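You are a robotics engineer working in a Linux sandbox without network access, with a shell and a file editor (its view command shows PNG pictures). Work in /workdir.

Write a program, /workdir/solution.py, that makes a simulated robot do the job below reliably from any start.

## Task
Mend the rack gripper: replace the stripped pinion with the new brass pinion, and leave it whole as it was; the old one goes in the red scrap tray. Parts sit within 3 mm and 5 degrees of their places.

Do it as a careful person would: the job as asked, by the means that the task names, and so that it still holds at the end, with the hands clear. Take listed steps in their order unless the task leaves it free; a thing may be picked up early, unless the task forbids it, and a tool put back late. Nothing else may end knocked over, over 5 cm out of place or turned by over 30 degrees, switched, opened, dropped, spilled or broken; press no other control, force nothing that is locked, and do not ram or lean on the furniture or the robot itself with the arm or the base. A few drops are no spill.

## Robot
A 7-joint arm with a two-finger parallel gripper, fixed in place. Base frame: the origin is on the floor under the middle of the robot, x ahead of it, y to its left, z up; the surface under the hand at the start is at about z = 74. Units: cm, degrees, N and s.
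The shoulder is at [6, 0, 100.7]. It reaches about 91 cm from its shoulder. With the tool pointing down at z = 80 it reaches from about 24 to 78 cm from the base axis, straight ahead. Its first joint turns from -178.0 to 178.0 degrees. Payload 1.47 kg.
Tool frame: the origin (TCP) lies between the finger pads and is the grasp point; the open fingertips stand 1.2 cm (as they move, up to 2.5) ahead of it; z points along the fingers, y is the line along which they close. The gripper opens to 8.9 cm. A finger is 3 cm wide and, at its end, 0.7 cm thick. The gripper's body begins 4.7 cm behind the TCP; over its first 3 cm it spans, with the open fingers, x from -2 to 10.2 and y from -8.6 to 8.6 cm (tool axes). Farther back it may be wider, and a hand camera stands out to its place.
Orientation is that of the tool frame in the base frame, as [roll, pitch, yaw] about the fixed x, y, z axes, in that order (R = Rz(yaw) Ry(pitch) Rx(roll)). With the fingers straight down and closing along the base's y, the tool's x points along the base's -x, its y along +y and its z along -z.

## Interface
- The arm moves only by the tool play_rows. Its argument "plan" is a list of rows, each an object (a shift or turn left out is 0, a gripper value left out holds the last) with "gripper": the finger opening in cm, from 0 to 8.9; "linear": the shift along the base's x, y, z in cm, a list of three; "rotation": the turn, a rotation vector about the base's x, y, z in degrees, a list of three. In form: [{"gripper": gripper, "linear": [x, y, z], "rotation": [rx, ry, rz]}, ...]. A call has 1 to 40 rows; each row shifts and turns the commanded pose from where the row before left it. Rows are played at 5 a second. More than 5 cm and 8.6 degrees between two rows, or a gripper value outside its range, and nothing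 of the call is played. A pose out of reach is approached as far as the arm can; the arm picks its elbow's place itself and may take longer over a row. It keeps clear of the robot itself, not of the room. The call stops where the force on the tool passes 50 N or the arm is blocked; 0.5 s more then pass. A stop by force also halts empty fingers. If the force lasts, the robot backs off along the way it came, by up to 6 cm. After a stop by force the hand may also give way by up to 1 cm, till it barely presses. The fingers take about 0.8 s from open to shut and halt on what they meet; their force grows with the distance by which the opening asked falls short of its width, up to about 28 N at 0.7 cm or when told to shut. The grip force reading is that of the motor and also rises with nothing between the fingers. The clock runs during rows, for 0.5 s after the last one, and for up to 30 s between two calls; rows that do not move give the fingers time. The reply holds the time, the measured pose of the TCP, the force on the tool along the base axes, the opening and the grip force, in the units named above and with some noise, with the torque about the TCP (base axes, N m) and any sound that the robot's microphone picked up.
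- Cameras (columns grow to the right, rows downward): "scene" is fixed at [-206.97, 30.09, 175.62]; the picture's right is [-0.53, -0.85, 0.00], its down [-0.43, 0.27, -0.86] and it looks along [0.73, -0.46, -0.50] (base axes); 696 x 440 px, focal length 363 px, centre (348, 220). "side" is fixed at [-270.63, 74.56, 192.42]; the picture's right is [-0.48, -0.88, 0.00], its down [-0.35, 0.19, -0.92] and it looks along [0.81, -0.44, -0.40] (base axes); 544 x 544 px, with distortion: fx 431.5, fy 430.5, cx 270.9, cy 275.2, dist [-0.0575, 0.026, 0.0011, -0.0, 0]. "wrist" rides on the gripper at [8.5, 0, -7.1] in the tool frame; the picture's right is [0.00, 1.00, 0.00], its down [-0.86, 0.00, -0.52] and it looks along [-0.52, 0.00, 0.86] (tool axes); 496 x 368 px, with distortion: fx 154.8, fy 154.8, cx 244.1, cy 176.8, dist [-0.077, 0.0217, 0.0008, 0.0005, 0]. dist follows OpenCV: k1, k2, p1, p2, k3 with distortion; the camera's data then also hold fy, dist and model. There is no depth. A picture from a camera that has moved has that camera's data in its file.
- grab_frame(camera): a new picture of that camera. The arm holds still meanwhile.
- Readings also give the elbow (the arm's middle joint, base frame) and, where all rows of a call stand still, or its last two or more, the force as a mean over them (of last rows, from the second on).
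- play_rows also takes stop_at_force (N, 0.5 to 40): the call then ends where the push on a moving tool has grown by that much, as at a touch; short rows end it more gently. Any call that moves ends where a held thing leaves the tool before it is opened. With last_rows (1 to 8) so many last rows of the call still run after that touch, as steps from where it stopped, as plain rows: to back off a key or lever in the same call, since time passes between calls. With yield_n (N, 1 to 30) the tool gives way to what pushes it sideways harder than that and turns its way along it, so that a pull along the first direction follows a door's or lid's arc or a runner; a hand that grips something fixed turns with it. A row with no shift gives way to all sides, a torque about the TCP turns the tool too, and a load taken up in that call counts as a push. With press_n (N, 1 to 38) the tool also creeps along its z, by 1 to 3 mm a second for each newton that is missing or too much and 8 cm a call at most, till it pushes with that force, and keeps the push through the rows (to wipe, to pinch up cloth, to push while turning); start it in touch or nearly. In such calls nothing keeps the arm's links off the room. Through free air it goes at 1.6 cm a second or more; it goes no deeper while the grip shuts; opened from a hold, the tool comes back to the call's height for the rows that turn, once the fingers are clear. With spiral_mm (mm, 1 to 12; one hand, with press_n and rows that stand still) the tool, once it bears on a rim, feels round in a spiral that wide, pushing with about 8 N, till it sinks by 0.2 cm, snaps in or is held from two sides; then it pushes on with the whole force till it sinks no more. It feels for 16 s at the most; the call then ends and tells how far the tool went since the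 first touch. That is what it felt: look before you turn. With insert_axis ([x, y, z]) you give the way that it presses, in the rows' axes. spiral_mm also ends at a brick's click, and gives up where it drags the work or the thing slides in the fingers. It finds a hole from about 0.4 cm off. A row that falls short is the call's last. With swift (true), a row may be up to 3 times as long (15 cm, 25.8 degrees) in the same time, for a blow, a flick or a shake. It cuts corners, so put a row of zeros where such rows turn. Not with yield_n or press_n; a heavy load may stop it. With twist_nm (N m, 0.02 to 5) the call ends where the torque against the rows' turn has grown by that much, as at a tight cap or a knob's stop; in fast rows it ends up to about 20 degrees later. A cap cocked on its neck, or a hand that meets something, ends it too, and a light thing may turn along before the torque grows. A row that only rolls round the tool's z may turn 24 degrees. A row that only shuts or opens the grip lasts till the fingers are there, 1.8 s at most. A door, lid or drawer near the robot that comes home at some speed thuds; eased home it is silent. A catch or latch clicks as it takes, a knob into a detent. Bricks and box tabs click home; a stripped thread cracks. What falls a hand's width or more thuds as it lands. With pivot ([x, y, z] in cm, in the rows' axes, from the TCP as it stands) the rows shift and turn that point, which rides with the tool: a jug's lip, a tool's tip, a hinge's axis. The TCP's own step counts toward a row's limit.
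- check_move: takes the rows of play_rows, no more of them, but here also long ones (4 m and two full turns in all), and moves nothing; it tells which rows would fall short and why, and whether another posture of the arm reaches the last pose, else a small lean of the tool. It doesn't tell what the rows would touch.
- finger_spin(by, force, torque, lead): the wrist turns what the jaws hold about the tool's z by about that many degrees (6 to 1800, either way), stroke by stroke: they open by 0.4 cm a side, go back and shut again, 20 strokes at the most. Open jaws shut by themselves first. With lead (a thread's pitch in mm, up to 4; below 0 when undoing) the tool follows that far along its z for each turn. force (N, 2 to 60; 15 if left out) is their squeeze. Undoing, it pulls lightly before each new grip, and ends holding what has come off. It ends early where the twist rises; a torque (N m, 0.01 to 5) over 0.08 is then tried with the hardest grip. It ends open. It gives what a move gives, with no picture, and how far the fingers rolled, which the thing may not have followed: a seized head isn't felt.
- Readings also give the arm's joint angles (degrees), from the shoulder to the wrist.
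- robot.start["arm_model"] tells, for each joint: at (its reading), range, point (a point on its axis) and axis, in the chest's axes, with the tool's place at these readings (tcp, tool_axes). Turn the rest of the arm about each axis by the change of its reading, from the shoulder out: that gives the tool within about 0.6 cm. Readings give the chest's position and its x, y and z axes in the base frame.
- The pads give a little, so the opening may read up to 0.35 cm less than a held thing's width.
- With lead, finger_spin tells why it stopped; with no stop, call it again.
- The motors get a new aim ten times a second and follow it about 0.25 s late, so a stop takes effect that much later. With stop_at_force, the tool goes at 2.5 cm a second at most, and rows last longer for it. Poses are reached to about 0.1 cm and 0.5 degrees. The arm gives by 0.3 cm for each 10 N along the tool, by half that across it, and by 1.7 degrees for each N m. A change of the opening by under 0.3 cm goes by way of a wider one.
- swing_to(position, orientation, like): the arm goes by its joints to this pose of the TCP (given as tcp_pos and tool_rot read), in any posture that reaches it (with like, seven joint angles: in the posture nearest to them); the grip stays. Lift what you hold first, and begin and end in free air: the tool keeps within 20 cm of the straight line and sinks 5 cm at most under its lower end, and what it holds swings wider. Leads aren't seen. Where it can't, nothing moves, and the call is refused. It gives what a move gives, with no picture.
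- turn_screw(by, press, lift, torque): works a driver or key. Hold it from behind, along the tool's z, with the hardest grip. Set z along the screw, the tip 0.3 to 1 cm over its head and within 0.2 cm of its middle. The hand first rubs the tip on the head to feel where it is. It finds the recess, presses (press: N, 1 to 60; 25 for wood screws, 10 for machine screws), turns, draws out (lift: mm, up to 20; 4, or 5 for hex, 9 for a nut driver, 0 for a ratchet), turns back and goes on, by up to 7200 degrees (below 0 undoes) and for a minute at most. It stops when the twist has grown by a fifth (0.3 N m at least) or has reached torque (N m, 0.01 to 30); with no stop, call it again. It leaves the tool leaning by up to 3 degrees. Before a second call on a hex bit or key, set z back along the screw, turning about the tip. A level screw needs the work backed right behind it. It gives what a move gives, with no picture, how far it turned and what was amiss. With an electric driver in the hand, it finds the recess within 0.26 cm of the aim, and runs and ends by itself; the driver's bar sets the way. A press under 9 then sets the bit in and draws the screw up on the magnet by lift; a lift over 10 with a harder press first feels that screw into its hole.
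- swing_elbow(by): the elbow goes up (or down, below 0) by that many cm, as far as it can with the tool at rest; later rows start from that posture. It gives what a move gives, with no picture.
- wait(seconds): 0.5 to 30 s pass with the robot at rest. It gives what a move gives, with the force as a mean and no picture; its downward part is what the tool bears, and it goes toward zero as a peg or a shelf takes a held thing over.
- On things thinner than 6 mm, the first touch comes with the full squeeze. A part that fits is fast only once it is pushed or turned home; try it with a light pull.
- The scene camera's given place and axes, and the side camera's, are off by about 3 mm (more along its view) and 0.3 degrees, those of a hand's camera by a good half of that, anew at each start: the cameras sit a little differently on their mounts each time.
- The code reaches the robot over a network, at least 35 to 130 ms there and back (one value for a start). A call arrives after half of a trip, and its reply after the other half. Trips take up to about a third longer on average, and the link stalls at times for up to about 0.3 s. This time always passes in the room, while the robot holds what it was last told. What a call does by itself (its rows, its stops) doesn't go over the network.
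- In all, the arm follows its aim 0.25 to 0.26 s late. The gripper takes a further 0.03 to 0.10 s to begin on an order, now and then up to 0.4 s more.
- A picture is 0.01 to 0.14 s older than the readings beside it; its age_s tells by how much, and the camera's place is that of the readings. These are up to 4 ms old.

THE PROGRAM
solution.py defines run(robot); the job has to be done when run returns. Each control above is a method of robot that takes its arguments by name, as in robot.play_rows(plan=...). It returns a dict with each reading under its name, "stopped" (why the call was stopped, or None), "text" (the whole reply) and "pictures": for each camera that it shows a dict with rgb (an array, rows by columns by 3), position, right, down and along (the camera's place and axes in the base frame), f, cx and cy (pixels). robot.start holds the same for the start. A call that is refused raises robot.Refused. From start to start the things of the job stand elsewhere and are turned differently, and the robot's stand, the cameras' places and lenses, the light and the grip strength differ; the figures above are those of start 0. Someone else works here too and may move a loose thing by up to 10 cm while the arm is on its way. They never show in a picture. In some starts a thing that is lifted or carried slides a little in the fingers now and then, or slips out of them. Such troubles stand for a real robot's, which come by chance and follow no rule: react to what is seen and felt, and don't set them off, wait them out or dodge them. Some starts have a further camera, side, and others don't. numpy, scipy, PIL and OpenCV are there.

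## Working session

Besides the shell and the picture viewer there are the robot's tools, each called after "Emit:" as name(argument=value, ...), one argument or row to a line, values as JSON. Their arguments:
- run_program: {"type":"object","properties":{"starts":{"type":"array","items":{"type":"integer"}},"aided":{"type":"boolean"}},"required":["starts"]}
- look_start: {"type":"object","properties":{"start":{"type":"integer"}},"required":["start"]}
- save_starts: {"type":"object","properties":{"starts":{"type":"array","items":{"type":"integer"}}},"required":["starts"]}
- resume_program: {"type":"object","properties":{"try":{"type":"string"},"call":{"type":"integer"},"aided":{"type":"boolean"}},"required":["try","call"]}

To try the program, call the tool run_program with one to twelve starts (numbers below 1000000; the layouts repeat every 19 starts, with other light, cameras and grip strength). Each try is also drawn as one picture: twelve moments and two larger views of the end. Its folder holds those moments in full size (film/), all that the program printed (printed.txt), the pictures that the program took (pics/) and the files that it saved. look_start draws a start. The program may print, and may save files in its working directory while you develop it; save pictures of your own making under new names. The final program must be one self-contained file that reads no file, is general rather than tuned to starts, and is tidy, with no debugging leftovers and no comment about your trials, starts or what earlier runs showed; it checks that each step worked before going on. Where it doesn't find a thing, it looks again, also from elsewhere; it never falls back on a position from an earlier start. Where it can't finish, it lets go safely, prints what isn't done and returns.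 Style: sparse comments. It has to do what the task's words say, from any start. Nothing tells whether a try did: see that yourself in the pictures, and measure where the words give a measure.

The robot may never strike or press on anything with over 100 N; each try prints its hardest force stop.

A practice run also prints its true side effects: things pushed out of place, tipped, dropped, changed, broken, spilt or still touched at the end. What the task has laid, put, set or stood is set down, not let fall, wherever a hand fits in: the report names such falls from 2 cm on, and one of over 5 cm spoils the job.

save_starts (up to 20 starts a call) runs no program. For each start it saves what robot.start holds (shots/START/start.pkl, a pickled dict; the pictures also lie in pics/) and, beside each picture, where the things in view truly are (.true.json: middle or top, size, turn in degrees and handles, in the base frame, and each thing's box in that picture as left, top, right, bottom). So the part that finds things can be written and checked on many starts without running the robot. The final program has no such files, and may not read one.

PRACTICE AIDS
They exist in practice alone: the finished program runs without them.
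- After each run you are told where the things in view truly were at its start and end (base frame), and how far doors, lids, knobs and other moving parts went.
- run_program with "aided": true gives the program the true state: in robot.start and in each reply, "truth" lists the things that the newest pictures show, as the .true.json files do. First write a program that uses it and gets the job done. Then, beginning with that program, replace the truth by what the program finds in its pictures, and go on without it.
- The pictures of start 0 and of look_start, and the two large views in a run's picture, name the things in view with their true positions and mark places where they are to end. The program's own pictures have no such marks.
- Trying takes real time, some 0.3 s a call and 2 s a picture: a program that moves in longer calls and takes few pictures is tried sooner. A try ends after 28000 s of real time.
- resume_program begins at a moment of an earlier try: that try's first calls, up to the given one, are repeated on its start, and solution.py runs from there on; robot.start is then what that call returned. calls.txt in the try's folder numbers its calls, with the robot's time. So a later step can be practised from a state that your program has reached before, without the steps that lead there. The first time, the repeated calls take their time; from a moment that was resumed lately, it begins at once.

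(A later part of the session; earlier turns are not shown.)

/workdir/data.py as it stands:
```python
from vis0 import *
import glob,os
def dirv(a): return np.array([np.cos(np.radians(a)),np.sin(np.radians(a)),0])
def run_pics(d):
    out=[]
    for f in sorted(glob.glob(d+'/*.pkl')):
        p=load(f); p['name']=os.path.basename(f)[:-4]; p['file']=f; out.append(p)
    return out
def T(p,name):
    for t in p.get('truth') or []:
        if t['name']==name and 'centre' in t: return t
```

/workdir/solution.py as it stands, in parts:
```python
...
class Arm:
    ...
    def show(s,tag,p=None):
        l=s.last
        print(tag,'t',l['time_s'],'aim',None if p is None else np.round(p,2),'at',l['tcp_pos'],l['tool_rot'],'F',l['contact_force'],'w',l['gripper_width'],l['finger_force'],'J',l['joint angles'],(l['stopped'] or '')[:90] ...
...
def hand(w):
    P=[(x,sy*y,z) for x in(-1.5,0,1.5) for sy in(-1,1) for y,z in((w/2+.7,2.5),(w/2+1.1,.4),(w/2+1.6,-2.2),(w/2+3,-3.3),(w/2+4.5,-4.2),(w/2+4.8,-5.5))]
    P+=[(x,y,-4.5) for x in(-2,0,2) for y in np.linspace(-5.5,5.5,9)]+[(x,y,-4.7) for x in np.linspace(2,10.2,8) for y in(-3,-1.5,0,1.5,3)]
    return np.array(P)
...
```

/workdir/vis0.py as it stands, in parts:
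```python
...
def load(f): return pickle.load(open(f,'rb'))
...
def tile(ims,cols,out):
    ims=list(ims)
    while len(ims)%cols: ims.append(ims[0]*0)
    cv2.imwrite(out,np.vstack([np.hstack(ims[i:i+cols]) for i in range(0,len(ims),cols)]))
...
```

View /workdir/tmp/a.png

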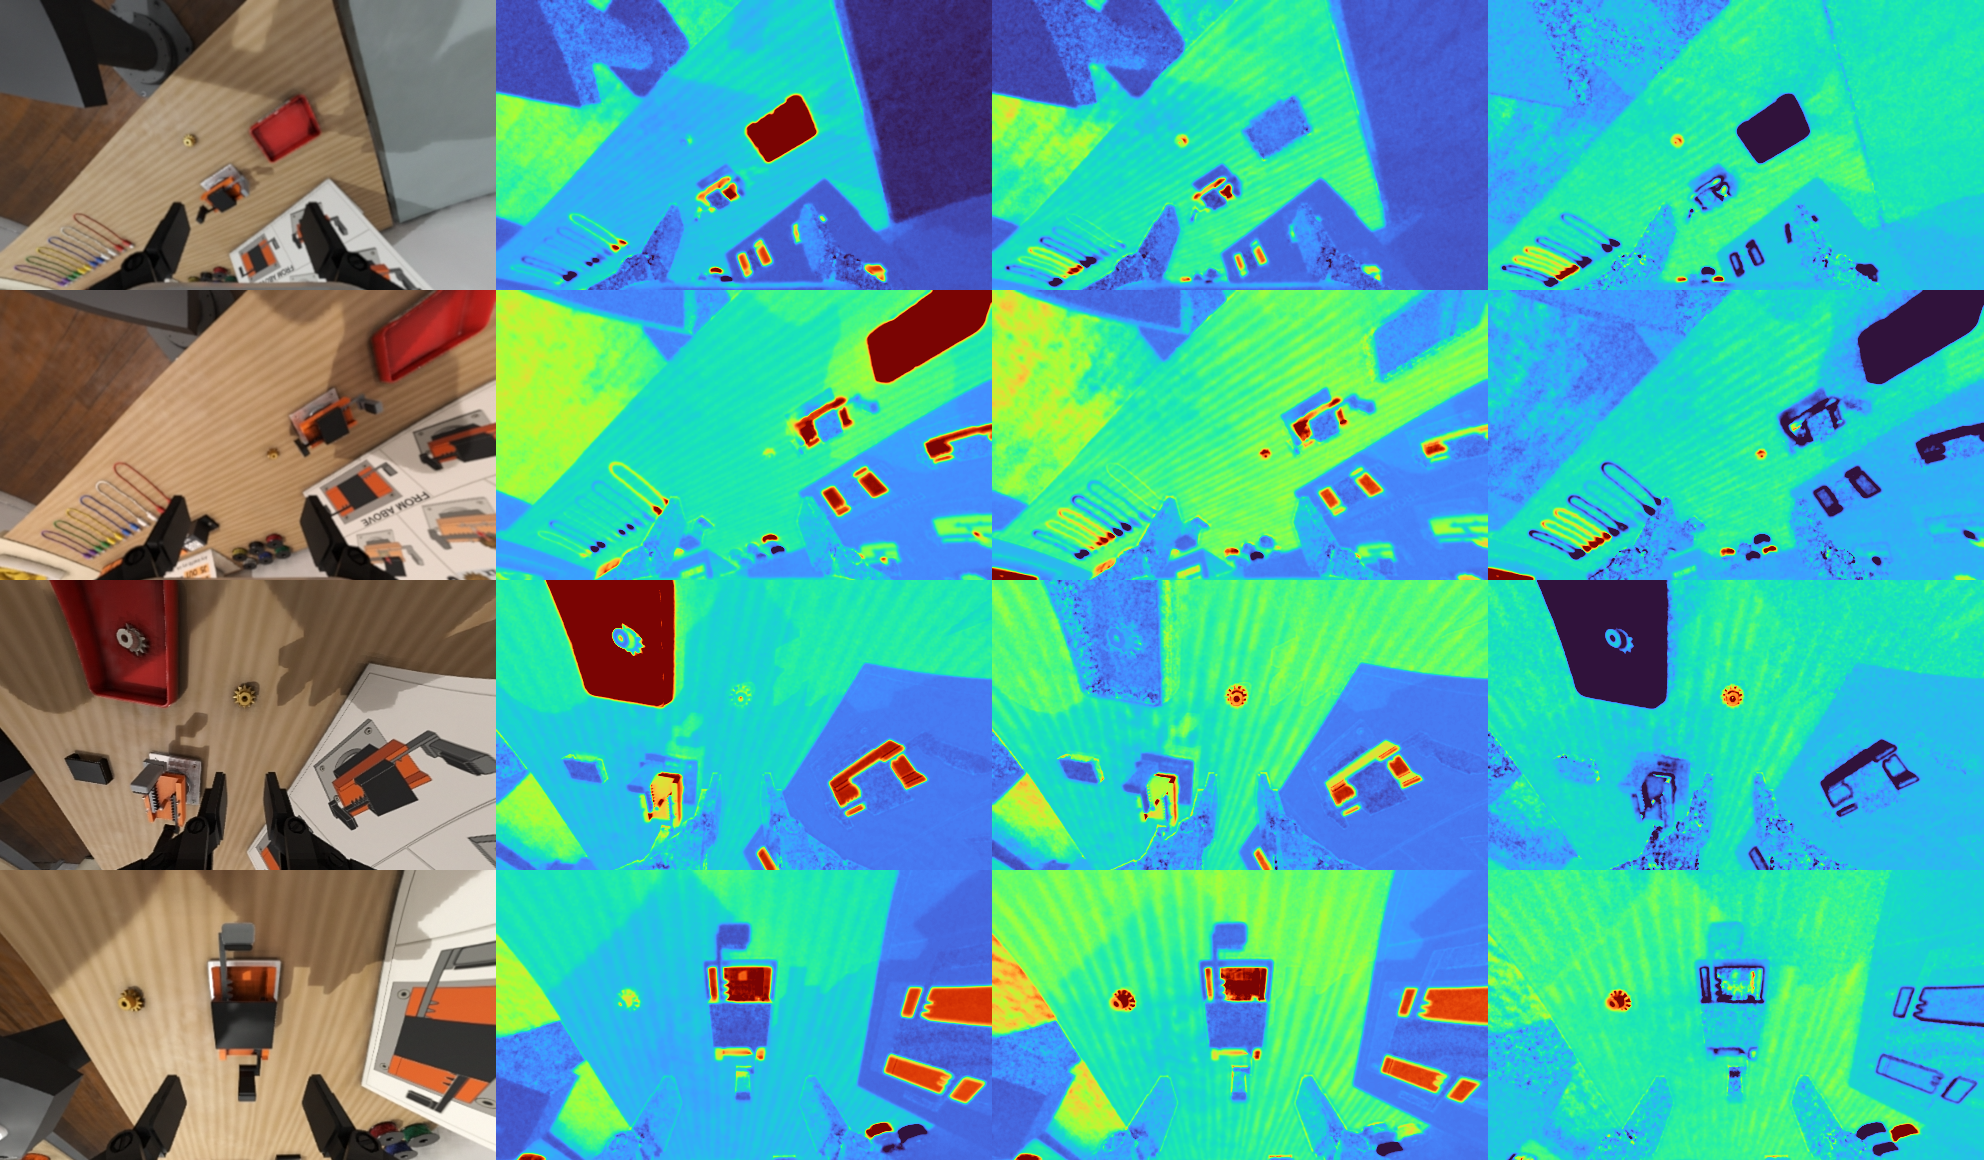

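```bash
cd /workdir; mkdir -p src; cat > src/a_geo.py <<'E'
"""Replace the stripped pinion of the rack gripper. Lengths are in cm, angles in degrees."""
import cv2
import numpy as np
from scipy import ndimage
from scipy.optimize import least_squares
from scipy.spatial.transform import Rotation

UP = np.array([0.0, 0.0, 1.0])
CAMERA = np.array([8.5, 0.0, -7.1])
TABLE_ABOUT = 74.0

# Heights of the rack gripper over the table, and of its loose parts.
FLOOR, WALL = 4.6, 5.5
COVER_HEIGHT, PINION_HEIGHT = 1.6, 2.0


def along(angle):
    return np.array([np.cos(np.radians(angle)), np.sin(np.radians(angle)), 0.0])


def at(point, z):
    return np.array([point[0], point[1], z], float)


def apart(a, b):
    return float(np.hypot(a[0] - b[0], a[1] - b[1]))


def wrap(angle, period=360):
    return (angle + period / 2) % period - period / 2


def ramp(x, low, high):
    return np.clip((x - low) / (high - low), 0, 1)


def turned(yaw):
    return Rotation.from_euler('z', yaw, degrees=True).as_matrix()


def tool_axes(heading, tilt=0.0):
    """Fingers down, the camera looking toward the heading; a tilt below 0 lowers its gaze."""
    return Rotation.from_euler('ZY', [heading, -tilt], degrees=True).as_matrix() @ np.diag([-1.0, 1, -1])


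def tip_reach(opening):
    return float(np.interp(opening, [2.8, 4, 5.3, 7, 8.9], [2.5, 2.4, 2.2, 1.85, 1.2]))


def box(colour, x0, x1, y0, y1, z0, z1):
    return colour, np.array([x0, y0, z0], float), np.array([x1, y1, z1], float)


def both(colour, x0, x1, y0, y1, z0, z1):
    """A box and its twin half a turn round."""
    return [box(colour, x0, x1, y0, y1, z0, z1), box(colour, -x1, -x0, -y1, -y0, z0, z1)]


def cover_boxes(z):
    return [box('dark', -2.2, 2.2, -2.65, 2.65, z + 1.3, z + COVER_HEIGHT)] + \
        both('dark', -2.2, 2.2, 2.0, 2.65, z, z + 1.3)


def hand_boxes(opening):
    y, tip = opening / 2, tip_reach(opening)
    return [box('hand', -2, 4, -6, 6, -8, -4.4)] + both('hand', -1.6, 1.6, y - .05, y + .9, -1, tip + .1) + \
        both('hand', -1.6, 1.6, y - .05, y + 1.4, -2, .6) + both('hand', -1.8, 1.8, y - .05, y + 1.9, -5, -1.5) + \
        both('hand', -1.8, 1.8, y, y + 4.8, -6, -2.9)


HOUSING = [box('orange', -4.55, 4.55, -2.63, 2.63, 3.9, FLOOR)] + \
    both('orange', -4.55, 4.55, 1.98, 2.63, FLOOR, WALL) + both('rack', -3, 6.9, 1.0, 1.95, FLOOR, 5.45) + \
    both('rack', 5.4, 7.0, -1.0, 1.95, FLOOR, 6.2) + both('rack', 5.4, 7.0, -1.0, 1.0, FLOOR, 9.6) + \
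    [box('motor', -3.0, 3.0, -3.0, 3.0, 0, 3.9)]
CLOSED_HOUSING = HOUSING + cover_boxes(WALL)
COVER = cover_boxes(0)
TRAY = [box('red', -6, 6, -4.5, 4.5, 0, 2.8)]


class Body:
    """Boxes at a place; the origin is the middle of the underside."""

    def __init__(self, boxes, origin, yaw=0.0, axes=None):
        self.boxes, self.origin, self.yaw = boxes, np.array(origin, float), float(yaw)
        self.axes = turned(yaw) if axes is None else axes
        self.low, self.high = (np.array([b[i] for b in boxes]).reshape(-1, 3) for i in (1, 2))

    def local(self, points):
        return (points - self.origin) @ self.axes

    def world(self, points):
        return points @ self.axes.T + self.origin

    def distance(self, points):
        p = self.local(points)[..., None, :]
        return np.linalg.norm(np.maximum(0, np.maximum(self.low - p, p - self.high)), axis=-1).min(-1)

    def cast(self, eye, points):
        """Where each ray from the eye enters each box, as a share of the way to its point."""
        start = self.local(eye)
        ray = (self.local(points) - start)[:, None, :] + 1e-9
        a, b = (self.low - start) / ray, (self.high - start) / ray
        enter, leave = np.minimum(a, b).max(-1), np.maximum(a, b).min(-1)
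        return np.where((enter < leave) & (enter > 0), enter, np.inf)


def colour_seen(bodies, eye, points):
    depth = np.hstack([body.cast(eye, points) for body in bodies] + [np.full((len(points), 1), 1e6)])
    return np.array([b[0] for body in bodies for b in body.boxes] + ['none'])[depth.argmin(1)]


E
cat > src/b_view.py <<'E'
class Camera:
    """What all wrist pictures share: the error of the mount and the colour of the table."""

    def __init__(self):
        self.mount = np.zeros(6)
        self.wood = np.array([0.16, 0.24])
        self.balanced = False

    def balance(self, red, yellow, bright):
        wood = self.wood
        for radius in (0.12, 0.08, 0.06, 0.05):
            near = (np.hypot(red - wood[0], yellow - wood[1]) < radius) & (bright > 120)
            if near.sum() < 5000:
                return
            wood = np.array([np.median(red[near]), np.median(yellow[near])])
        self.wood, self.balanced = wood, True


class View:
    def __init__(self, camera, picture, tcp, axes, opening):
        self.camera, self.picture = camera, picture
        self.hand = Body(hand_boxes(opening), tcp, axes=axes)
        self.rgb = picture['rgb'].astype(np.float32)
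        self.given = np.stack([picture[k] for k in ('right', 'down', 'along')], 1).astype(float)
        self.maps = self.classify()

    def classify(self):
        smooth = cv2.GaussianBlur(self.rgb, (0, 0), 0.6)
        log = np.log(smooth + 5)
        red, yellow, bright = log[..., 0] - log[..., 1], log[..., 1] - log[..., 2], smooth.max(2)
        if not self.camera.balanced:
            self.camera.balance(red[:280], yellow[:280], bright[:280])
        red, yellow = red - np.float32(self.camera.wood[0]), yellow - np.float32(self.camera.wood[1])
        plain = ramp(yellow, -0.04, -0.12) * ramp(red, 0.15, 0.0)
        return {
            'orange': ramp(red, 0.2, 0.45) * ramp(yellow, 0.1, 0.3) * ramp(bright, 35, 60),
            'red': ramp(red, 0.35, 0.7) * ramp(yellow, 0.25, 0.1),
            'dark': np.maximum(plain * ramp(bright, 135, 85), ramp(bright, 45, 25)),
            'grey': plain * ramp(bright, 50, 80),
            'brass': ramp(yellow - red, 0.08, 0.26) * ramp(red, 0.6, 0.45) * ramp(red, -0.16, -0.08)
            * ramp(bright, 25, 45),
            'wood': ramp(yellow, -0.12, -0.07) * ramp(red, -0.11, -0.07) * ramp(red, 0.24, 0.16)
            * ramp(yellow - red, -0.12, -0.06) * ramp(yellow - red, 0.24, 0.16) * ramp(bright, 40, 55),
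            'yellow': yellow,
            'light': log[..., :2].mean(2),
        }

    def pose(self, mount=None):
        mount = self.camera.mount if mount is None else mount
        return (self.picture['position'] + self.given @ mount[:3],
                self.given @ Rotation.from_rotvec(mount[3:], degrees=True).as_matrix())

    @property
    def eye(self):
        return self.pose()[0]

    def project(self, points, mount=None):
        eye, axes = self.pose(mount)
        p = (points - eye) @ axes
        depth = np.maximum(p[..., 2], 1e-3)
        x, y = np.clip(p[..., 0] / depth, -3, 3), np.clip(p[..., 1] / depth, -3, 3)
        pic = self.picture
        k1, k2, p1, p2, k3 = pic.get('dist', np.zeros(5))
        r = x * x + y * y
        scale = 1 + r * (k1 + r * (k2 + r * k3))
        return np.stack([pic['cx'] + pic['f'] * (x * scale + 2 * p1 * x * y + p2 * (r + 2 * x * x)),
                         pic['cy'] + pic.get('fy', pic['f']) * (y * scale + 2 * p2 * x * y + p1 * (r + 2 * y * y))], -1)

    def inside(self, pixels, margin=2):
        rows, columns = self.rgb.shape[:2]
        x, y = pixels[..., 0], pixels[..., 1]
        return (x > margin) & (x < columns - 1 - margin) & (y > margin) & (y < 0.76 * rows)

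    def visible(self, points):
        flat = points.reshape(-1, 3)
        pixels = self.project(flat)
        seen = self.inside(pixels)
        low = seen & (pixels[:, 1] > self.picture['cy'] - 10)
        seen[low] = self.hand.cast(self.eye, flat[low]).min(1) > 1
        return seen.reshape(points.shape[:-1])

    def read(self, image, pixels):
        image = self.maps[image] if isinstance(image, str) else image
        q = pixels.reshape(-1, pixels.shape[-2], 2).astype(np.float32)
        values = cv2.remap(image, q, None, cv2.INTER_LINEAR, borderMode=cv2.BORDER_REPLICATE)
        return values.reshape(pixels.shape[:-1] + image.shape[2:])

    def sample(self, name, points):
        return self.read(name, self.project(points))


def outline(body, view, colours, others=()):
    """Points, directions and outward normals (body frame) of the outline that the view should show."""
    eye, found = body.local(view.eye), []
    for colour, low, high in body.boxes:
        if colour not in colours:
            continue
        for axis in range(3):
            j, k = (axis + 1) % 3, (axis + 2) % 3
            steps = np.arange(low[axis] + 0.2, high[axis] - 0.15, 0.25)
            for sj, sk in ((-1, -1), (-1, 1), (1, -1), (1, 1)):
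                p = np.zeros((len(steps), 3))
                p[:, axis], p[:, j], p[:, k] = steps, high[j] if sj > 0 else low[j], high[k] if sk > 0 else low[k]
                if not len(p) or (sj * (eye[j] - p[0, j]) > 0) == (sk * (eye[k] - p[0, k]) > 0):
                    continue
                out = np.cross(np.eye(3)[axis], eye - p[0])
                out *= np.sign(sj * out[j] + sk * out[k]) / np.linalg.norm(out)
                found += [(colour, q, np.eye(3)[axis], out) for q in p]
    colour, point, tangent, out = (np.array(x) for x in zip(*found))
    bodies = [body, view.hand, *others]
    keep = view.inside(view.project(body.world(point)), 5)
    for shift in (0.03, 0.2):
        keep &= colour_seen(bodies, view.eye, body.world(point - shift * out)) == colour
        beyond = colour_seen(bodies, view.eye, body.world(point + shift * out))
        keep &= (beyond != colour) & (beyond != 'hand') & ((colour != 'dark') | ~np.isin(beyond, ('rack', 'motor')))
    return colour[keep], point[keep], tangent[keep], out[keep]


def trace(body, view, edges, reach):
    """Look across each outline point for the step out of its colour."""
    colour, point, tangent, out = edges
    pixel = view.project(body.world(point))
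    run = view.project(body.world(point + 0.05 * tangent)) - pixel
    normal = run[:, ::-1] * [1, -1] / np.linalg.norm(run, axis=1)[:, None]
    normal *= np.sign(((view.project(body.world(point + 0.05 * out)) - pixel) * normal).sum(1))[:, None]
    steps = np.arange(-reach - 2.5, reach + 2.6, 0.25)
    lines = pixel[:, None] + steps[None, :, None] * normal[:, None]
    member = np.zeros(lines.shape[:2])
    for name in set(colour):
        member[colour == name] = view.read(name, lines[colour == name])
    slope = np.linalg.norm(ndimage.gaussian_filter1d(view.read(view.rgb, lines), 2.5, axis=1, order=1), axis=2) * 4
    drop = np.clip(member[:, :-16] - member[:, 16:], 0, 1)
    slope, steps = slope[:, 8:-8], steps[8:-8]
    peak = np.zeros(slope.shape, bool)
    peak[:, 1:-1] = (slope[:, 1:-1] >= slope[:, :-2]) & (slope[:, 1:-1] > slope[:, 2:])
    best = (peak * slope * drop / (1 + (steps / reach) ** 2)).argmax(1).clip(1, len(steps) - 2)
    rows = np.arange(len(best))
    before, top, after = (slope[rows, best + i] for i in (-1, 0, 1))
    shift = steps[best] + 0.125 * (after - before) / np.maximum(2 * top - before - after, 1e-6)
    good = peak[rows, best] & (drop[rows, best] > 0.3) & (top > 4)
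    return point[good], (pixel + shift[:, None] * normal)[good], normal[good]


def fit(body, views, colours, free=(5, 5, 0.01, 30), calibrate=False, reaches=(6, 3, 2), others=()):
    """Fit a body's outline to views. Gives the body and the share of its outline that was met.

    free is how far x, y, z and yaw may be off; calibrate also fits the camera's mount."""
    camera, first, share = views[0].camera, body, 0.0
    spread = np.r_[free, 0.3, np.array([0.15, 0.15, 0.25, 0.17, 0.17, 0.17]) * (1 if calibrate else 1e-4)]
    prior = np.r_[np.zeros(5), np.zeros(6) if calibrate else camera.mount]
    x = np.r_[np.zeros(5), camera.mount]

    def placed(x):
        return Body(first.boxes, first.origin + x[:3], first.yaw + x[3])

    def misses(x, traces):
        body = placed(x)
        return np.concatenate([((view.project(body.world(p), x[5:]) - q) * n).sum(1) + x[4]
                               for view, (p, q, n) in traces])

    for reach in reaches:
        outlines = [(view, outline(body, view, colours, others)) for view in views]
        outlines = [(view, edges) for view, edges in outlines if len(edges[0]) > 3]
        traces = [(view, trace(body, view, edges, reach)) for view, edges in outlines]
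        if sum(len(t[0]) for _, t in traces) < 10:
            return first, 0.0
        for _ in range(6):
            miss = misses(x, traces)
            slopes = np.stack([(misses(x + 1e-3 * e, traces) - miss) / 1e-3 for e in np.eye(11)], 1)
            weight = 1 / (1 + (miss / (reach / 5)) ** 2) / 0.6 ** 2
            x -= np.linalg.solve(slopes.T * weight @ slopes + np.diag(spread ** -2.0),
                                 slopes.T * weight @ miss + (x - prior) / spread ** 2)
        body = placed(x)
        if calibrate:
            camera.mount = x[5:].copy()
        share = (np.abs(misses(x, traces)) < 0.9).sum() / sum(len(edges[0]) for _, edges in outlines)
    return body, share


E
cat > build.sh <<'E'
#!/bin/bash
cd /workdir; cat src/[a-y]_*.py > core.py
if [ "$1" = dev ]; then cat core.py src/z_dev.py > solution.py; elif [ "$1" = final ]; then cp core.py solution.py; fi
E
chmod +x build.sh; ./build.sh
cat >> data.py <<'E'
def mkview(cam,p):
    import core
    return core.View(cam,p,p['tcp'],p['rot'],p['w'])
def draw(view,body,colours,others=(),scale=5,half=70,reach=2,centre=None):
    import core
    e=core.outline(body,view,colours,others)
    c=view.project(body.world(np.mean([(b[1]+b[2])/2 for b in body.boxes],0)) if centre is None else centre).round().astype(int)
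    x0,y0=c[0]-half,c[1]-half
    im=cv2.warpAffine(view.picture['rgb'][:,:,::-1].copy(),np.float32([[scale,0,-x0*scale],[0,scale,-y0*scale]]),(2*half*scale,2*half*scale),flags=cv2.INTER_CUBIC)
    if len(e[0])>3:
        for q in view.project(body.world(e[1])): cv2.circle(im,tuple(((q-[x0,y0])*scale).round().astype(int).tolist()),2,(0,255,0),-1)
        for q in core.trace(body,view,e,reach)[1]: cv2.circle(im,tuple(((q-[x0,y0])*scale).round().astype(int).tolist()),1,(255,0,255),-1)
    return im
E
python3 - <<'E'
from data import *
import core,time
from core import *
np.set_printoptions(precision=2,suppress=True,linewidth=200)
for s in (19,20,21,22,23,24,25,26,28):
    ps=run_pics(f'runs/011_start{s}'); cam=Camera(); vs=[mkview(cam,p) for p in ps[:10]]
    t=T(ps[8],'gear cover'); b0=Body(CLOSED_HOUSING,at(t['centre'],74)+[.2,-.2,0],t['yaw']+2)
    t0=time.time()
    b,sh=fit(b0,vs[5:10],('orange','dark'),free=(5,5,.3,30),calibrate=True)
    print(s,cam.wood,b.origin-at(t['centre'],74),round(b.yaw-t['yaw'],2),round(sh,2),cam.mount,round(time.time()-t0,2))
    if s==22: tile([draw(v,b,('orange','dark'),scale=4) for v in vs[4:10]],3,'tmp/a.png')
E
```

```text
19 [0.17 0.28] [ 0.04 -0.09 -0.1 ] 0.1 0.79 [-0.07  0.13  0.38 -0.12 -0.04  0.02] 0.69
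20 [0.14 0.25] [-0.07 -0.08 -0.03] 0.12 0.82 [ 0.19 -0.09 -0.34 -0.01  0.19  0.03] 0.66
21 [0.16 0.26] [-0.14 -0.01 -0.08] 0.17 0.78 [-0.07 -0.03 -0.4  -0.07  0.14 -0.08] 0.64
22 [0.19 0.27] [-0.13 -0.12  0.06] -0.3 0.74 [-0.09  0.08  0.07 -0.08  0.05  0.06] 0.66
23 [0.18 0.28] [-0.17 -0.02  0.02] 0.12 0.73 [ 0.    0.08 -0.15 -0.14  0.11 -0.26] 0.69
24 [0.24 0.3 ] [ 0.08 -0.12 -0.16] -0.09 0.71 [-0.11 -0.25 -0.45  0.06  0.14 -0.01] 0.67
25 [0.16 0.24] [-0.01  0.06  0.02] -0.09 0.85 [ 0.04  0.01  0.19 -0.07  0.02 -0.15] 0.65
26 [0.17 0.29] [-0.1   0.07  0.04] 0.14 0.79 [-0.01 -0.03  0.28  0.01  0.11  0.  ] 0.72
28 [0.17 0.3 ] [0.1  0.07 0.03] -0.14 0.81 [ 0.06  0.04 -0.03 -0.06  0.08  0.07] 0.61
```

View /workdir/tmp/a.png

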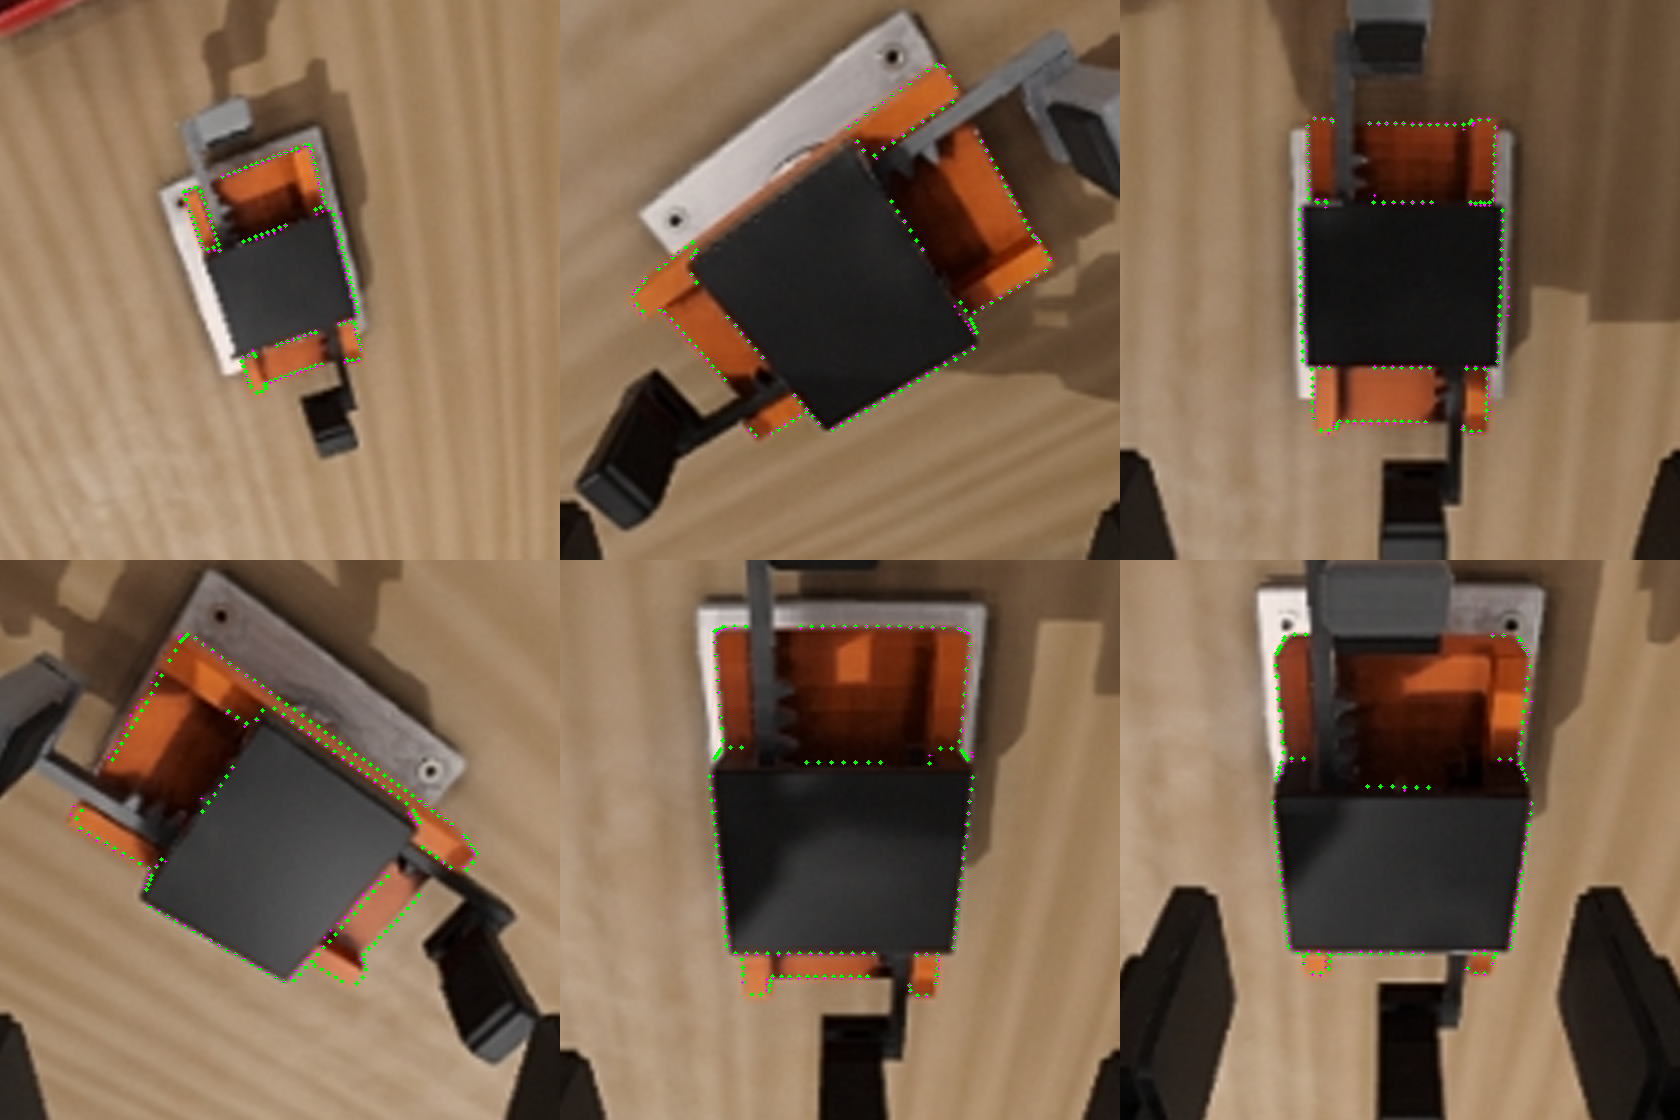

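```bash
cd /workdir; cat > src/c_find.py <<'E'
class Sheet:
    """The colour classes of some views, laid flat on a level grid."""

    def __init__(self, views, centre, half, step):
        self.views, self.step, self.layers = views, step, {}
        line = np.arange(-half, half + step / 2, step)
        self.x, self.y = np.meshgrid(centre[0] + line, centre[1] + line)

    def layer(self, name, z):
        if (name, z) not in self.layers:
            points = np.stack([self.x, self.y, np.full(self.x.shape, z)], -1)
            total, weight = np.zeros(self.x.shape), np.zeros(self.x.shape)
            for view in self.views:
                ray = view.eye - points
                w = view.visible(points) * (ray[..., 2] / np.linalg.norm(ray, axis=-1)) ** 6
                total, weight = total + w * view.sample(name, points), weight + w
            seen = weight > 1e-2
            self.layers[name, z] = (seen * total / np.maximum(weight, 1e-2)).astype('f'), seen.astype('f')
        return self.layers[name, z]

    def mean(self, name, z, shape, size, yaw=0.0, least=0.6):
        """Mean of a class over a shape, for each place of it; unseen parts count as 0 below a least share."""
        line = np.arange(-int(size / self.step), int(size / self.step) + 1) * self.step
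        x, y = np.meshgrid(line, line)
        c, s, _ = along(yaw)
        kernel = shape(c * x + s * y, c * y - s * x).astype('f')
        total, seen = (cv2.filter2D(a, -1, kernel / kernel.sum(), borderType=cv2.BORDER_CONSTANT)
                       for a in self.layer(name, z))
        return np.clip(total / np.maximum(seen, least), 0, 1)

    def peaks(self, score, z, yaws=(0.0,), gap=4.0, count=4):
        scores = np.array([score(yaw) for yaw in yaws])
        best, found = scores.max(0), []
        for _ in range(count):
            i = np.unravel_index(best.argmax(), best.shape)
            found.append((float(best[i]), np.array([self.x[i], self.y[i], z]), yaws[scores[:, i[0], i[1]].argmax()]))
            best = np.where(np.hypot(self.x - self.x[i], self.y - self.y[i]) < gap, -1, best)
        return found


def ring(inner, outer):
    return lambda u, v: (np.hypot(u, v) >= inner) & (np.hypot(u, v) <= outer)


def patch(u0, u1, v0, v1):
    return lambda u, v: (u >= u0) & (u <= u1) & (v >= v0) & (v <= v1)


def border(u_half, v_half, width):
    def shape(u, v):
        beyond = np.maximum(abs(u) - u_half, abs(v) - v_half)
        return (beyond >= 0) & (beyond <= width)
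    return shape


def find_housing(view, table):
    """The real gripper stands on bare wood, unlike its pictures in the leaflet."""
    sheet = Sheet([view], view.eye, 40, 0.5)
    wood = sheet.mean('wood', table, ring(9, 13), 13)

    def score(yaw):
        ends = [sheet.mean('orange', table + 5, patch(a, a + 2, -2.6, 2.6), 6, yaw) for a in (-4.5, 2.5)]
        cover = sheet.mean('dark', table + WALL + COVER_HEIGHT, patch(-2, 2, -2.4, 2.4), 4, yaw, 0.9)
        return np.sqrt(ends[0] * ends[1]) * cover * ramp(wood, 0.1, 0.6)

    for value, place, yaw in sheet.peaks(score, table, range(0, 180, 10), gap=6, count=3):
        if value > 0.1:
            body, share = fit(Body(CLOSED_HOUSING, place, yaw), [view], ('orange', 'dark'), reaches=(4, 3, 2))
            if share > 0.3:
                return body


def find_tray(views, centre, half, table):
    sheet = Sheet(views, centre, half, 0.5)

    def score(yaw):
        return (sheet.mean('red', table + 2, patch(-5.5, 5.5, -4, 4), 8, yaw, 0.5)
                - sheet.mean('red', table + 2, border(6.5, 5, 1.5), 11, yaw, 0.3))

    value, place, yaw = sheet.peaks(score, table, range(0, 180, 10), count=1)[0]
    if value > 0.6:
        return fit(Body(TRAY, place, yaw), views, ('red',), reaches=(6, 4, 3))[0]


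def find_covers(views, centre, half, z):
    sheet = Sheet(views, centre, half, 0.3)

    def score(yaw):
        return (sheet.mean('dark', z + 1.2, patch(-2, 2, -2.45, 2.45), 4, yaw, 0.8)
                * (1 - sheet.mean('dark', z + 1.2, border(2.6, 3.05, 0.9), 6, yaw, 0.3))
                * ramp(sheet.mean('wood', z, border(3.2, 3.6, 1.5), 8, yaw, 0.3), 0.05, 0.5))

    return [Body(COVER, place, yaw) for value, place, yaw in sheet.peaks(score, z, range(0, 180, 10)) if value > 0.45]


def find_pinions(views, centre, half, z, colour):
    sheet = Sheet(views, centre, half, 0.25)

    def score(_):
        return ((sheet.mean(colour, z + 1, ring(0, 1.1), 2) - sheet.mean(colour, z + 1, ring(2, 3), 3, least=0.3))
                * ramp(sheet.mean('wood', z, ring(2, 3.5), 4, least=0.3), 0.0, 0.4))

    return [(value, place) for value, place, _ in sheet.peaks(score, z, gap=3, count=6) if value > 0.12]


def circles(centres, radii, count=24, z=0.0):
    spokes = np.stack([along(a) for a in np.arange(count) * 360 / count])
    return np.asarray(centres)[..., None, None, :] + np.array(radii)[:, None, None] * spokes + z * UP


def find_bore(view, guess, reach=0.6):
    """Middle of the dark bore in the bright end of a hub, at the guess's height, and its contrast."""
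    best, contrast = np.array(guess, float), 0.0
    for half, count in ((reach, 21), (0.08, 9)):
        line = np.linspace(-half, half, count)
        centres = best + np.stack(np.broadcast_arrays(line[:, None], line, 0.0), -1).reshape(-1, 3)
        bore = view.sample('light', circles(centres, (0.1, 0.22))).mean(1)
        face = view.sample('light', circles(centres, (0.45, 0.58))).mean(1)
        score = np.sqrt(np.abs(face - bore)) * np.sign(face - bore)
        score = score.mean(1)
        best, contrast = centres[score.argmax()], float(np.sign(score.max()) * score.max() ** 2)
    return best, contrast


def tooth_phase(view, base):
    """Direction of a tooth of the brass pinion standing at base, and how clearly twelve teeth show."""
    points = circles(base, (1.12, 1.22, 1.32), 144, 0.6)
    profile = view.sample('yellow', points).mean(0)
    hub = np.cross(view.eye - base - UP, points[1] - base - UP) / np.linalg.norm(view.eye - base - UP)
    behind = (np.linalg.norm(hub, axis=1) < 0.95) & ((points[1] - base)[:, :2] @ (view.eye - base)[:2] < 0)
    weight = ndimage.uniform_filter1d(ndimage.minimum_filter1d(
        (view.visible(points[1]) & ~behind).astype(float), 12, mode='wrap'), 12, mode='wrap')
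    profile = profile - ndimage.uniform_filter1d(profile, 12, mode='wrap')
    wave = (weight * profile * np.exp(2j * np.pi * np.arange(144) / 12)).sum()
    clarity = abs(wave) * np.sqrt(2 / max(weight.sum() * (weight * profile ** 2).sum(), 1e-9))
    return np.degrees(np.angle(wave)) / 12, float(clarity)


E
./build.sh; python3 - <<'E'
from data import *
import core,time,json
from core import *
np.set_printoptions(precision=2,suppress=True,linewidth=200)
print('start pictures')
for s in range(19):
    d=load(f'shots/{s}/start.pkl'); cam=Camera(); R=Rot.from_euler('xyz',d['tool_rot'],degrees=True).as_matrix()
    v=View(cam,d['pictures']['wrist'],np.array(d['tcp_pos']),R,8.9)
    Tr=json.load(open(glob.glob(f'shots/{s}/pics/*scene.true.json')[0])); Tr=Tr if isinstance(Tr,list) else Tr['things']
    c=[t for t in Tr if t['name']=='gear cover'][0]
    t0=time.time(); b=find_housing(v,74)
    print(s,cam.wood,v.visible(np.array([c['centre']]))[0],v.project(np.array(c['centre'])),None if b is None else (b.origin-at(c['centre'],74),round(wrap(b.yaw-c['yaw'],180),1)),round(time.time()-t0,2))
for s in range(19,29):
    ps=run_pics(f'runs/011_start{s}'); cam=Camera(); vs=[mkview(cam,p) for p in ps[:5]]
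    c=T(ps[3],'gear cover'); out=[]
    for v in vs:
        b=find_housing(v,74); out.append((int(v.visible(np.array([c['centre']]))[0]),None if b is None else (round(apart(b.origin,c['centre']),1),round(wrap(b.yaw-c['yaw'],180)))))
    tr=T(ps[3],'red scrap tray'); b=find_tray(vs[2:],c['centre'],35,74)
    B=[T(p,'brass pinion') for p in ps[:5] if T(p,'brass pinion')]
    print(s,out,'tray',b and (b.origin-at(tr['centre'],74),round(wrap(b.yaw-tr['yaw'],180))))
    if B: print('    brass',[(round(a,2),round(apart(p,B[0]['centre']),1)) for a,p in find_pinions(vs[2:],c['centre'],32,74,'brass')])
E
```

```text
start pictures
0 [0.21 0.3 ] True [349.69 129.93] (array([-0.45, -0.19, -0.  ]), 0.4) 1.23
1 [0.19 0.34] True [297.7 157.5] (array([-0.25, -0.28,  0.  ]), 0.0) 1.19
2 [0.21 0.34] True [285.26 197.86] (array([-0.46,  0.01,  0.  ]), 0.3) 1.11
3 [0.19 0.32] True [314.49 168.41] (array([-0.29, -0.39,  0.  ]), 0.2) 1.15
4 [0.13 0.22] True [353.04 136.25] (array([-0.16, -0.2 , -0.  ]), -0.0) 1.48
5 [0.23 0.22] True [282.96 113.43] (array([-0.03, -0.02,  0.  ]), -0.2) 1.18
6 [0.23 0.28] True [286.24 222.05] (array([-0.11, -0.27,  0.  ]), 1.2) 1.21
7 [0.17 0.28] True [292.04 231.76] (array([-0.46, -0.44,  0.  ]), 0.1) 1.33
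8 [0.19 0.28] False [273.66 259.73] None 1.11
9 [0.17 0.27] True [298.82 192.85] (array([-0.49, -0.37,  0.  ]), 0.7) 1.23
10 [0.17 0.27] True [295.76 183.89] (array([-0.29, -0.04,  0.  ]), 0.3) 1.3
11 [0.2  0.31] True [237.25 252.66] None 1.04
12 [0.14 0.26] True [371.93 183.24] (array([0.12, 0.33, 0.  ]), -0.1) 1.13
13 [0.14 0.24] True [295.61 167.99] (array([0.16, 0.08, 0.  ]), -0.2) 1.11
14 [0.15 0.3 ] True [269.53 254.8 ] None 1.04
15 [0.2  0.34] True [145.4  173.08] (array([-0.45, -0.11, -0.  ]), 3.5) 1.16
16 [0.17 0.32] True [281.32 242.57] None 1.28
17 [0.19 0.3 ] True [271.96 236.15] None 1.02
18 [0.22 0.35] False [321.19 250.38] None 1.04
19 [(1, (0.5, 0)), (0, None), (1, (0.4, 0)), (1, (0.3, 0)), (1, (0.3, 0))] tray (array([-0.45,  0.07, -0.  ]), 0)
    brass [(0.72, 0.4)]
20 [(0, (0.3, 0)), (1, (0.5, 0)), (1, (0.7, 0)), (1, (0.4, -1)), (1, (0.5, 0))] tray (array([ 0.23, -0.36,  0.  ]), -1)
    brass [(0.71, 0.2)]
21 [(1, (0.6, 0)), (0, None), (1, (0.3, 1)), (1, (0.3, 0)), (1, (0.2, 0))] tray (array([ 0.07, -0.16, -0.01]), 0)
    brass [(0.8, 0.2)]
22 [(1, None), (1, (0.5, 0)), (1, (0.4, 0)), (1, (0.3, -1)), (1, (0.1, 0))] tray (array([-0.21,  0.09, -0.01]), -1)
    brass [(0.92, 0.5)]
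23 [(1, None), (1, (0.5, 0)), (1, (0.3, 0)), (1, (0.5, -1)), (1, (0.3, -1))] tray (array([-0.12, -0.02, -0.  ]), -1)
    brass [(0.6, 0.3)]
24 [(1, (0.3, 1)), (1, (0.7, 0)), (1, (0.6, 0)), (1, (0.2, -1)), (1, (0.5, -1))] tray (array([ 0.36, -0.16,  0.  ]), -1)
    brass [(0.84, 0.3)]
25 [(1, (0.2, 0)), (1, (0.0, 0)), (1, (0.1, 0)), (1, (0.2, -1)), (1, (0.2, -1))] tray (array([-0.13,  0.17,  0.01]), 0)
    brass [(0.81, 0.3)]
26 [(0, None), (1, (0.2, 0)), (1, (0.2, 1)), (1, (0.4, -7)), (1, (0.2, 0))] tray (array([-0.2 ,  0.18,  0.  ]), 0)
    brass [(0.78, 0.0)]
27 [(1, (0.2, 0)), (0, None), (1, (0.2, 0)), (1, (22.4, -12)), (1, (0.1, 0))] tray (array([-0.01,  0.03,  0.  ]), 0)
    brass [(0.91, 0.3)]
28 [(1, (0.2, 0)), (1, (0.1, 0)), (1, (0.1, 0)), (1, (0.1, -1)), (1, (0.1, 0))] tray (array([ 0.01,  0.1 , -0.  ]), 0)
    brass [(0.83, 0.2)]
```

```bash
cd /workdir; cat > t1.py <<'E'
from data import *
import core,time,json
from core import *
np.set_printoptions(precision=2,suppress=True,linewidth=220)
for s in (19,20,21,22,23,24,25,26,28):
    ps=run_pics(f'runs/011_start{s}'); cam=Camera(); vs=[mkview(cam,p) for p in ps]
    t=T(ps[8],'gear cover'); b0=Body(CLOSED_HOUSING,at(t['centre'],74)+[.2,-.2,0],t['yaw']+2)
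    b,sh=fit(b0,vs[5:10],('orange','dark'),free=(5,5,.05,30),calibrate=True)
    out=[]
    for i in (22,23,24,25,26,27,28,30):
        t=T(ps[i],'brass pinion')
        if not t: continue
        c=np.array(t['centre']); p,k=find_bore(vs[i],c+[.2,-.2,1]); ph,cl=tooth_phase(vs[i],p-2*UP)
        e=ps[i]['rot'].T@(p-c); out.append('%d: %5.2f %5.2f k%.2f %5.1f/%.1f'%(i,e[0],e[1],k,wrap(ph-t['yaw'],30),cl))
    print(s,' | '.join(out))
    out=[]
    for i in (10,11,12,13,31,32,33,34,35,36):
        t=T(ps[i],'gear cover'); c=np.array(t['centre'])-0.8*UP
        f=find_covers([vs[i]],c+[3,2,0],12,c[2]) if i in(31,32,33) else [Body(COVER,c+[.1,.1,0],t['yaw'])]
        if not f: out.append(f'{i}: none'); continue
        k,sh=fit(f[0],[vs[i]],('dark',),others=[Body(HOUSING,b.origin,b.yaw)],reaches=(4,2,2))
        e=ps[i]['rot'].T@(k.origin-c); out.append('%d:%5.2f %5.2f %4.1f s%.1f'%(i,e[0],e[1],wrap(k.yaw-t['yaw'],180),sh))
    print('   ',' |'.join(out))
E
python3 t1.py
```

```text
19 22: -0.00 -0.06 k1.04   7.9/0.1 | 23: -0.11 -0.04 k1.04 -13.7/0.6 | 24: -0.10 -0.02 k1.32 -14.0/0.2 | 25: -0.11 -0.03 k0.99  13.9/0.7 | 26: -0.10 -0.05 k1.19   2.8/0.5 | 27: -0.08 -0.05 k1.18  -8.7/0.1 | 28: -0.13 -0.07 k2.08  -6.9/0.7 | 30: -0.25 -0.08 k0.57 -14.7/0.5
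    10:-0.07 -0.05 -0.1 s0.9 |11:-0.07 -0.03  0.3 s0.8 |12:-0.10 -0.05  0.3 s0.9 |13:-0.12 -0.10  0.6 s0.8 |31:-0.05 -0.06  0.2 s0.9 |32:-0.01 -0.07  0.1 s0.8 |33:-0.06 -0.05  0.2 s1.0 |34:-0.11  0.00  0.4 s0.9 |35:-0.07 -0.10  0.2 s0.9 |36:-0.12 -0.06 -0.2 s0.8
20 22: -0.03 -0.00 k0.96  13.7/0.3 | 23: -0.07  0.01 k0.86  14.8/0.5 | 24: -0.04  0.01 k1.19  14.6/0.2 | 25: -0.17  0.06 k1.15 -14.3/0.5 | 26: -0.17  0.03 k0.78  -0.8/0.7 | 27: -0.06 -0.03 k1.21  -4.9/0.6 | 28: -0.07 -0.07 k1.92  -5.3/0.6 | 30: -0.09 -0.07 k0.61 -14.6/0.6
    10:-0.03 -0.08  0.1 s0.9 |11:-0.05 -0.10 -0.0 s0.9 |12:-0.13 -0.06  0.1 s0.9 |13:-0.12 -0.02  0.0 s0.9 |31:-0.08 -0.07  0.5 s0.8 |32:-0.03 -0.07  0.4 s0.7 |33:-0.03 -0.03 -0.0 s0.9 |34:-0.05 -0.11  0.3 s0.9 |35:-0.05 -0.06 -0.3 s0.7 |36:-0.04 -0.05  0.3 s0.8
21 22:  0.06 -0.11 k0.73 -11.5/0.4 | 23:  0.06 -0.11 k0.62  14.2/0.6 | 24:  0.06 -0.11 k0.99  14.3/0.6 | 25:  0.05 -0.04 k0.91 -14.7/0.5 | 26:  0.07 -0.02 k1.13  -0.7/0.5 | 27:  0.16 -0.08 k0.90  -1.2/0.4 | 28:  0.04 -0.10 k1.46  -3.8/0.7 | 30:  0.03 -0.06 k0.42 -13.0/0.5
    10: 0.07 -0.13 -0.0 s1.0 |11: 0.11 -0.07  0.1 s0.9 |12: 0.07 -0.13  0.1 s0.9 |13: 0.11 -0.06  0.1 s0.9 |31: 0.08 -0.13  0.2 s0.9 |32: 0.10 -0.11  0.2 s0.7 |33: 0.09 -0.09  0.0 s0.9 |34: 0.06 -0.04 -0.0 s0.9 |35: 0.08 -0.07  0.0 s0.9 |36: 0.03 -0.06 -0.1 s0.9
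22 22:  0.16 -0.16 k1.21  13.0/0.4 | 23:  0.08 -0.17 k1.05 -14.8/0.6 | 24:  0.04 -0.12 k1.32 -12.9/0.4 | 25:  0.02 -0.11 k1.10 -14.9/0.6 | 26: -0.10 -0.08 k1.28   3.7/0.5 | 27: -0.03 -0.11 k1.36 -10.7/0.6 | 28: -0.00 -0.14 k1.90  -9.8/0.5 | 30: -0.10 -0.10 k0.49 -14.8/0.4
    10: 0.03 -0.14 -0.3 s0.8 |11:-0.04 -0.11  0.1 s0.9 |12:-0.07 -0.15  0.1 s0.9 |13:-0.09 -0.14 -0.2 s0.9 |31: 0.04 -0.20 -0.3 s0.8 |32: 0.12 -0.20 -0.6 s0.8 |33: 0.01 -0.19 -0.3 s0.8 |34: 0.05 -0.15 -0.1 s0.8 |35:-0.03 -0.13  0.1 s0.9 |36:-0.00 -0.10 -0.0 s0.9
23 22:  0.11 -0.12 k0.81 -14.8/0.6 | 23:  0.06 -0.11 k0.69  14.1/0.6 | 24:  0.07 -0.07 k1.05 -13.8/0.5 | 25:  0.04 -0.10 k1.04 -14.7/0.3 | 26:  0.09 -0.05 k1.04   2.4/0.4 | 27:  0.14 -0.09 k0.92 -14.5/0.3 | 28:  0.07 -0.10 k1.36  -0.3/0.3 | 30: -0.05 -0.09 k0.39 -14.7/0.5
    10: 0.06 -0.12  0.3 s0.9 |11: 0.06 -0.01 -0.2 s0.6 |12: 0.01 -0.08  0.0 s0.8 |13: 0.08 -0.05 -0.1 s0.9 |31: 0.11 -0.13  0.3 s0.9 |32: 0.08 -0.15  0.3 s0.7 |33: 3.73 -8.14 16.0 s0.0 |34: 0.07 -0.08  0.7 s0.8 |35: 0.09 -0.12  0.9 s0.7 |36: 0.06 -0.08  0.5 s1.0
24 22:  0.14  0.01 k0.50  -2.6/0.1 | 23:  0.06  0.05 k0.25 -14.3/0.4 | 24: -0.06  0.06 k0.32 -14.9/0.7 | 25: -0.26 -0.02 k0.18  -5.3/0.3 | 26: -0.04  0.06 k0.49  -1.3/0.7 | 27: -0.20  0.00 k0.94  -9.4/0.5 | 28: -0.12 -0.08 k1.37  -4.5/0.6 | 30: -0.22  0.03 k0.42 -14.4/0.6
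    10:-0.19 -0.03  0.0 s1.0 |11:-0.13  0.01 -0.1 s0.8 |12:-0.13  0.05  0.3 s0.9 |13:-0.17 -0.02  0.0 s0.9 |31: 0.02 -0.04 -0.3 s0.9 |32: 0.03 -0.06 -0.4 s0.7 |33:-0.01 -0.06 -0.4 s0.9 |34:-0.15 -0.05  0.2 s0.9 |35:-0.20 -0.02  0.2 s0.9 |36:-0.13  0.00  0.1 s0.9
25 22: -0.07  0.04 k0.79   3.1/0.3 | 23: -0.17  0.02 k0.71   4.9/0.1 | 24: -0.16  0.06 k0.84   1.5/0.2 | 25: -0.18  0.04 k1.07   0.3/0.2 | 26: -0.14 -0.03 k0.77  -1.3/0.0 | 27:  0.15  0.01 k0.59 -15.0/0.6 | 28:  0.15  0.01 k0.57  14.7/0.4 | 30:  0.28 -0.14 k0.17 -10.0/0.0
    10: 0.01 -0.00 -0.0 s0.9 |11: 0.08 -0.01 -0.2 s0.9 |12: 0.11  0.07 -0.2 s0.9 |13: 0.07  0.05 -0.1 s0.9 |31:-0.00  0.03 -0.0 s1.0 |32: 0.06  0.01 -0.2 s0.8 |33: 0.02  0.02 -0.0 s1.0 |34: 0.12  0.02 -0.1 s0.9 |35: 0.12  0.03 -0.1 s0.9 |36: 0.07 -0.01 -0.2 s0.9
26 22:  0.02  0.08 k1.23 -14.1/0.7 | 23:  0.03  0.10 k0.98 -14.0/0.6 | 24:  0.04  0.09 k1.37 -12.2/0.4 | 25:  0.02  0.05 k1.16 -13.8/0.5 | 26: -0.03  0.06 k1.13  -2.3/0.4 | 27:  0.07  0.01 k1.17  -2.6/0.3 | 28:  0.13 -0.01 k1.62  -4.8/0.6 | 30:  0.00  0.03 k0.60 -13.8/0.5
    10: 0.09 -0.03 -0.1 s1.0 |11: 0.14 -0.02  0.1 s0.8 |12: 0.07  0.03  0.1 s0.9 |13: 0.08  0.04  0.7 s0.9 |31: 0.06  0.03 -0.3 s0.8 |32: 0.09  0.04 -0.2 s0.7 |33: 0.11  0.05 -0.3 s1.0 |34: 0.13 -0.01  0.2 s0.9 |35: 0.09 -0.01  0.3 s0.9 |36: 0.12  0.02  0.2 s0.9
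28 22:  0.09 -0.07 k1.01  14.2/0.3 | 23:  0.05 -0.09 k0.53  13.7/0.3 | 24:  0.05 -0.10 k0.57  14.0/0.4 | 25: -0.25 -0.25 k0.35  -4.0/0.1 | 26: -0.10 -0.17 k0.60  -0.0/0.8 | 27: -0.02  0.13 k1.15  -9.5/0.6 | 28: -0.04  0.04 k1.77  -7.6/0.7 | 30: -0.17  0.15 k0.51 -14.1/0.5
    10:-0.07  0.12 -0.1 s0.9 |11:-0.10  0.12 -0.2 s0.9 |12:-0.01  0.12 -0.4 s0.9 |13:-0.06  0.15 -0.6 s0.9 |31: 0.01  0.09  0.2 s0.9 |32: 0.04  0.08 -0.1 s0.8 |33: 0.03  0.08 -0.1 s1.0 |34:-0.05  0.11 -0.1 s0.8 |35:-0.03  0.09 -0.2 s0.9 |36:-0.06  0.11 -0.2 s0.9
```

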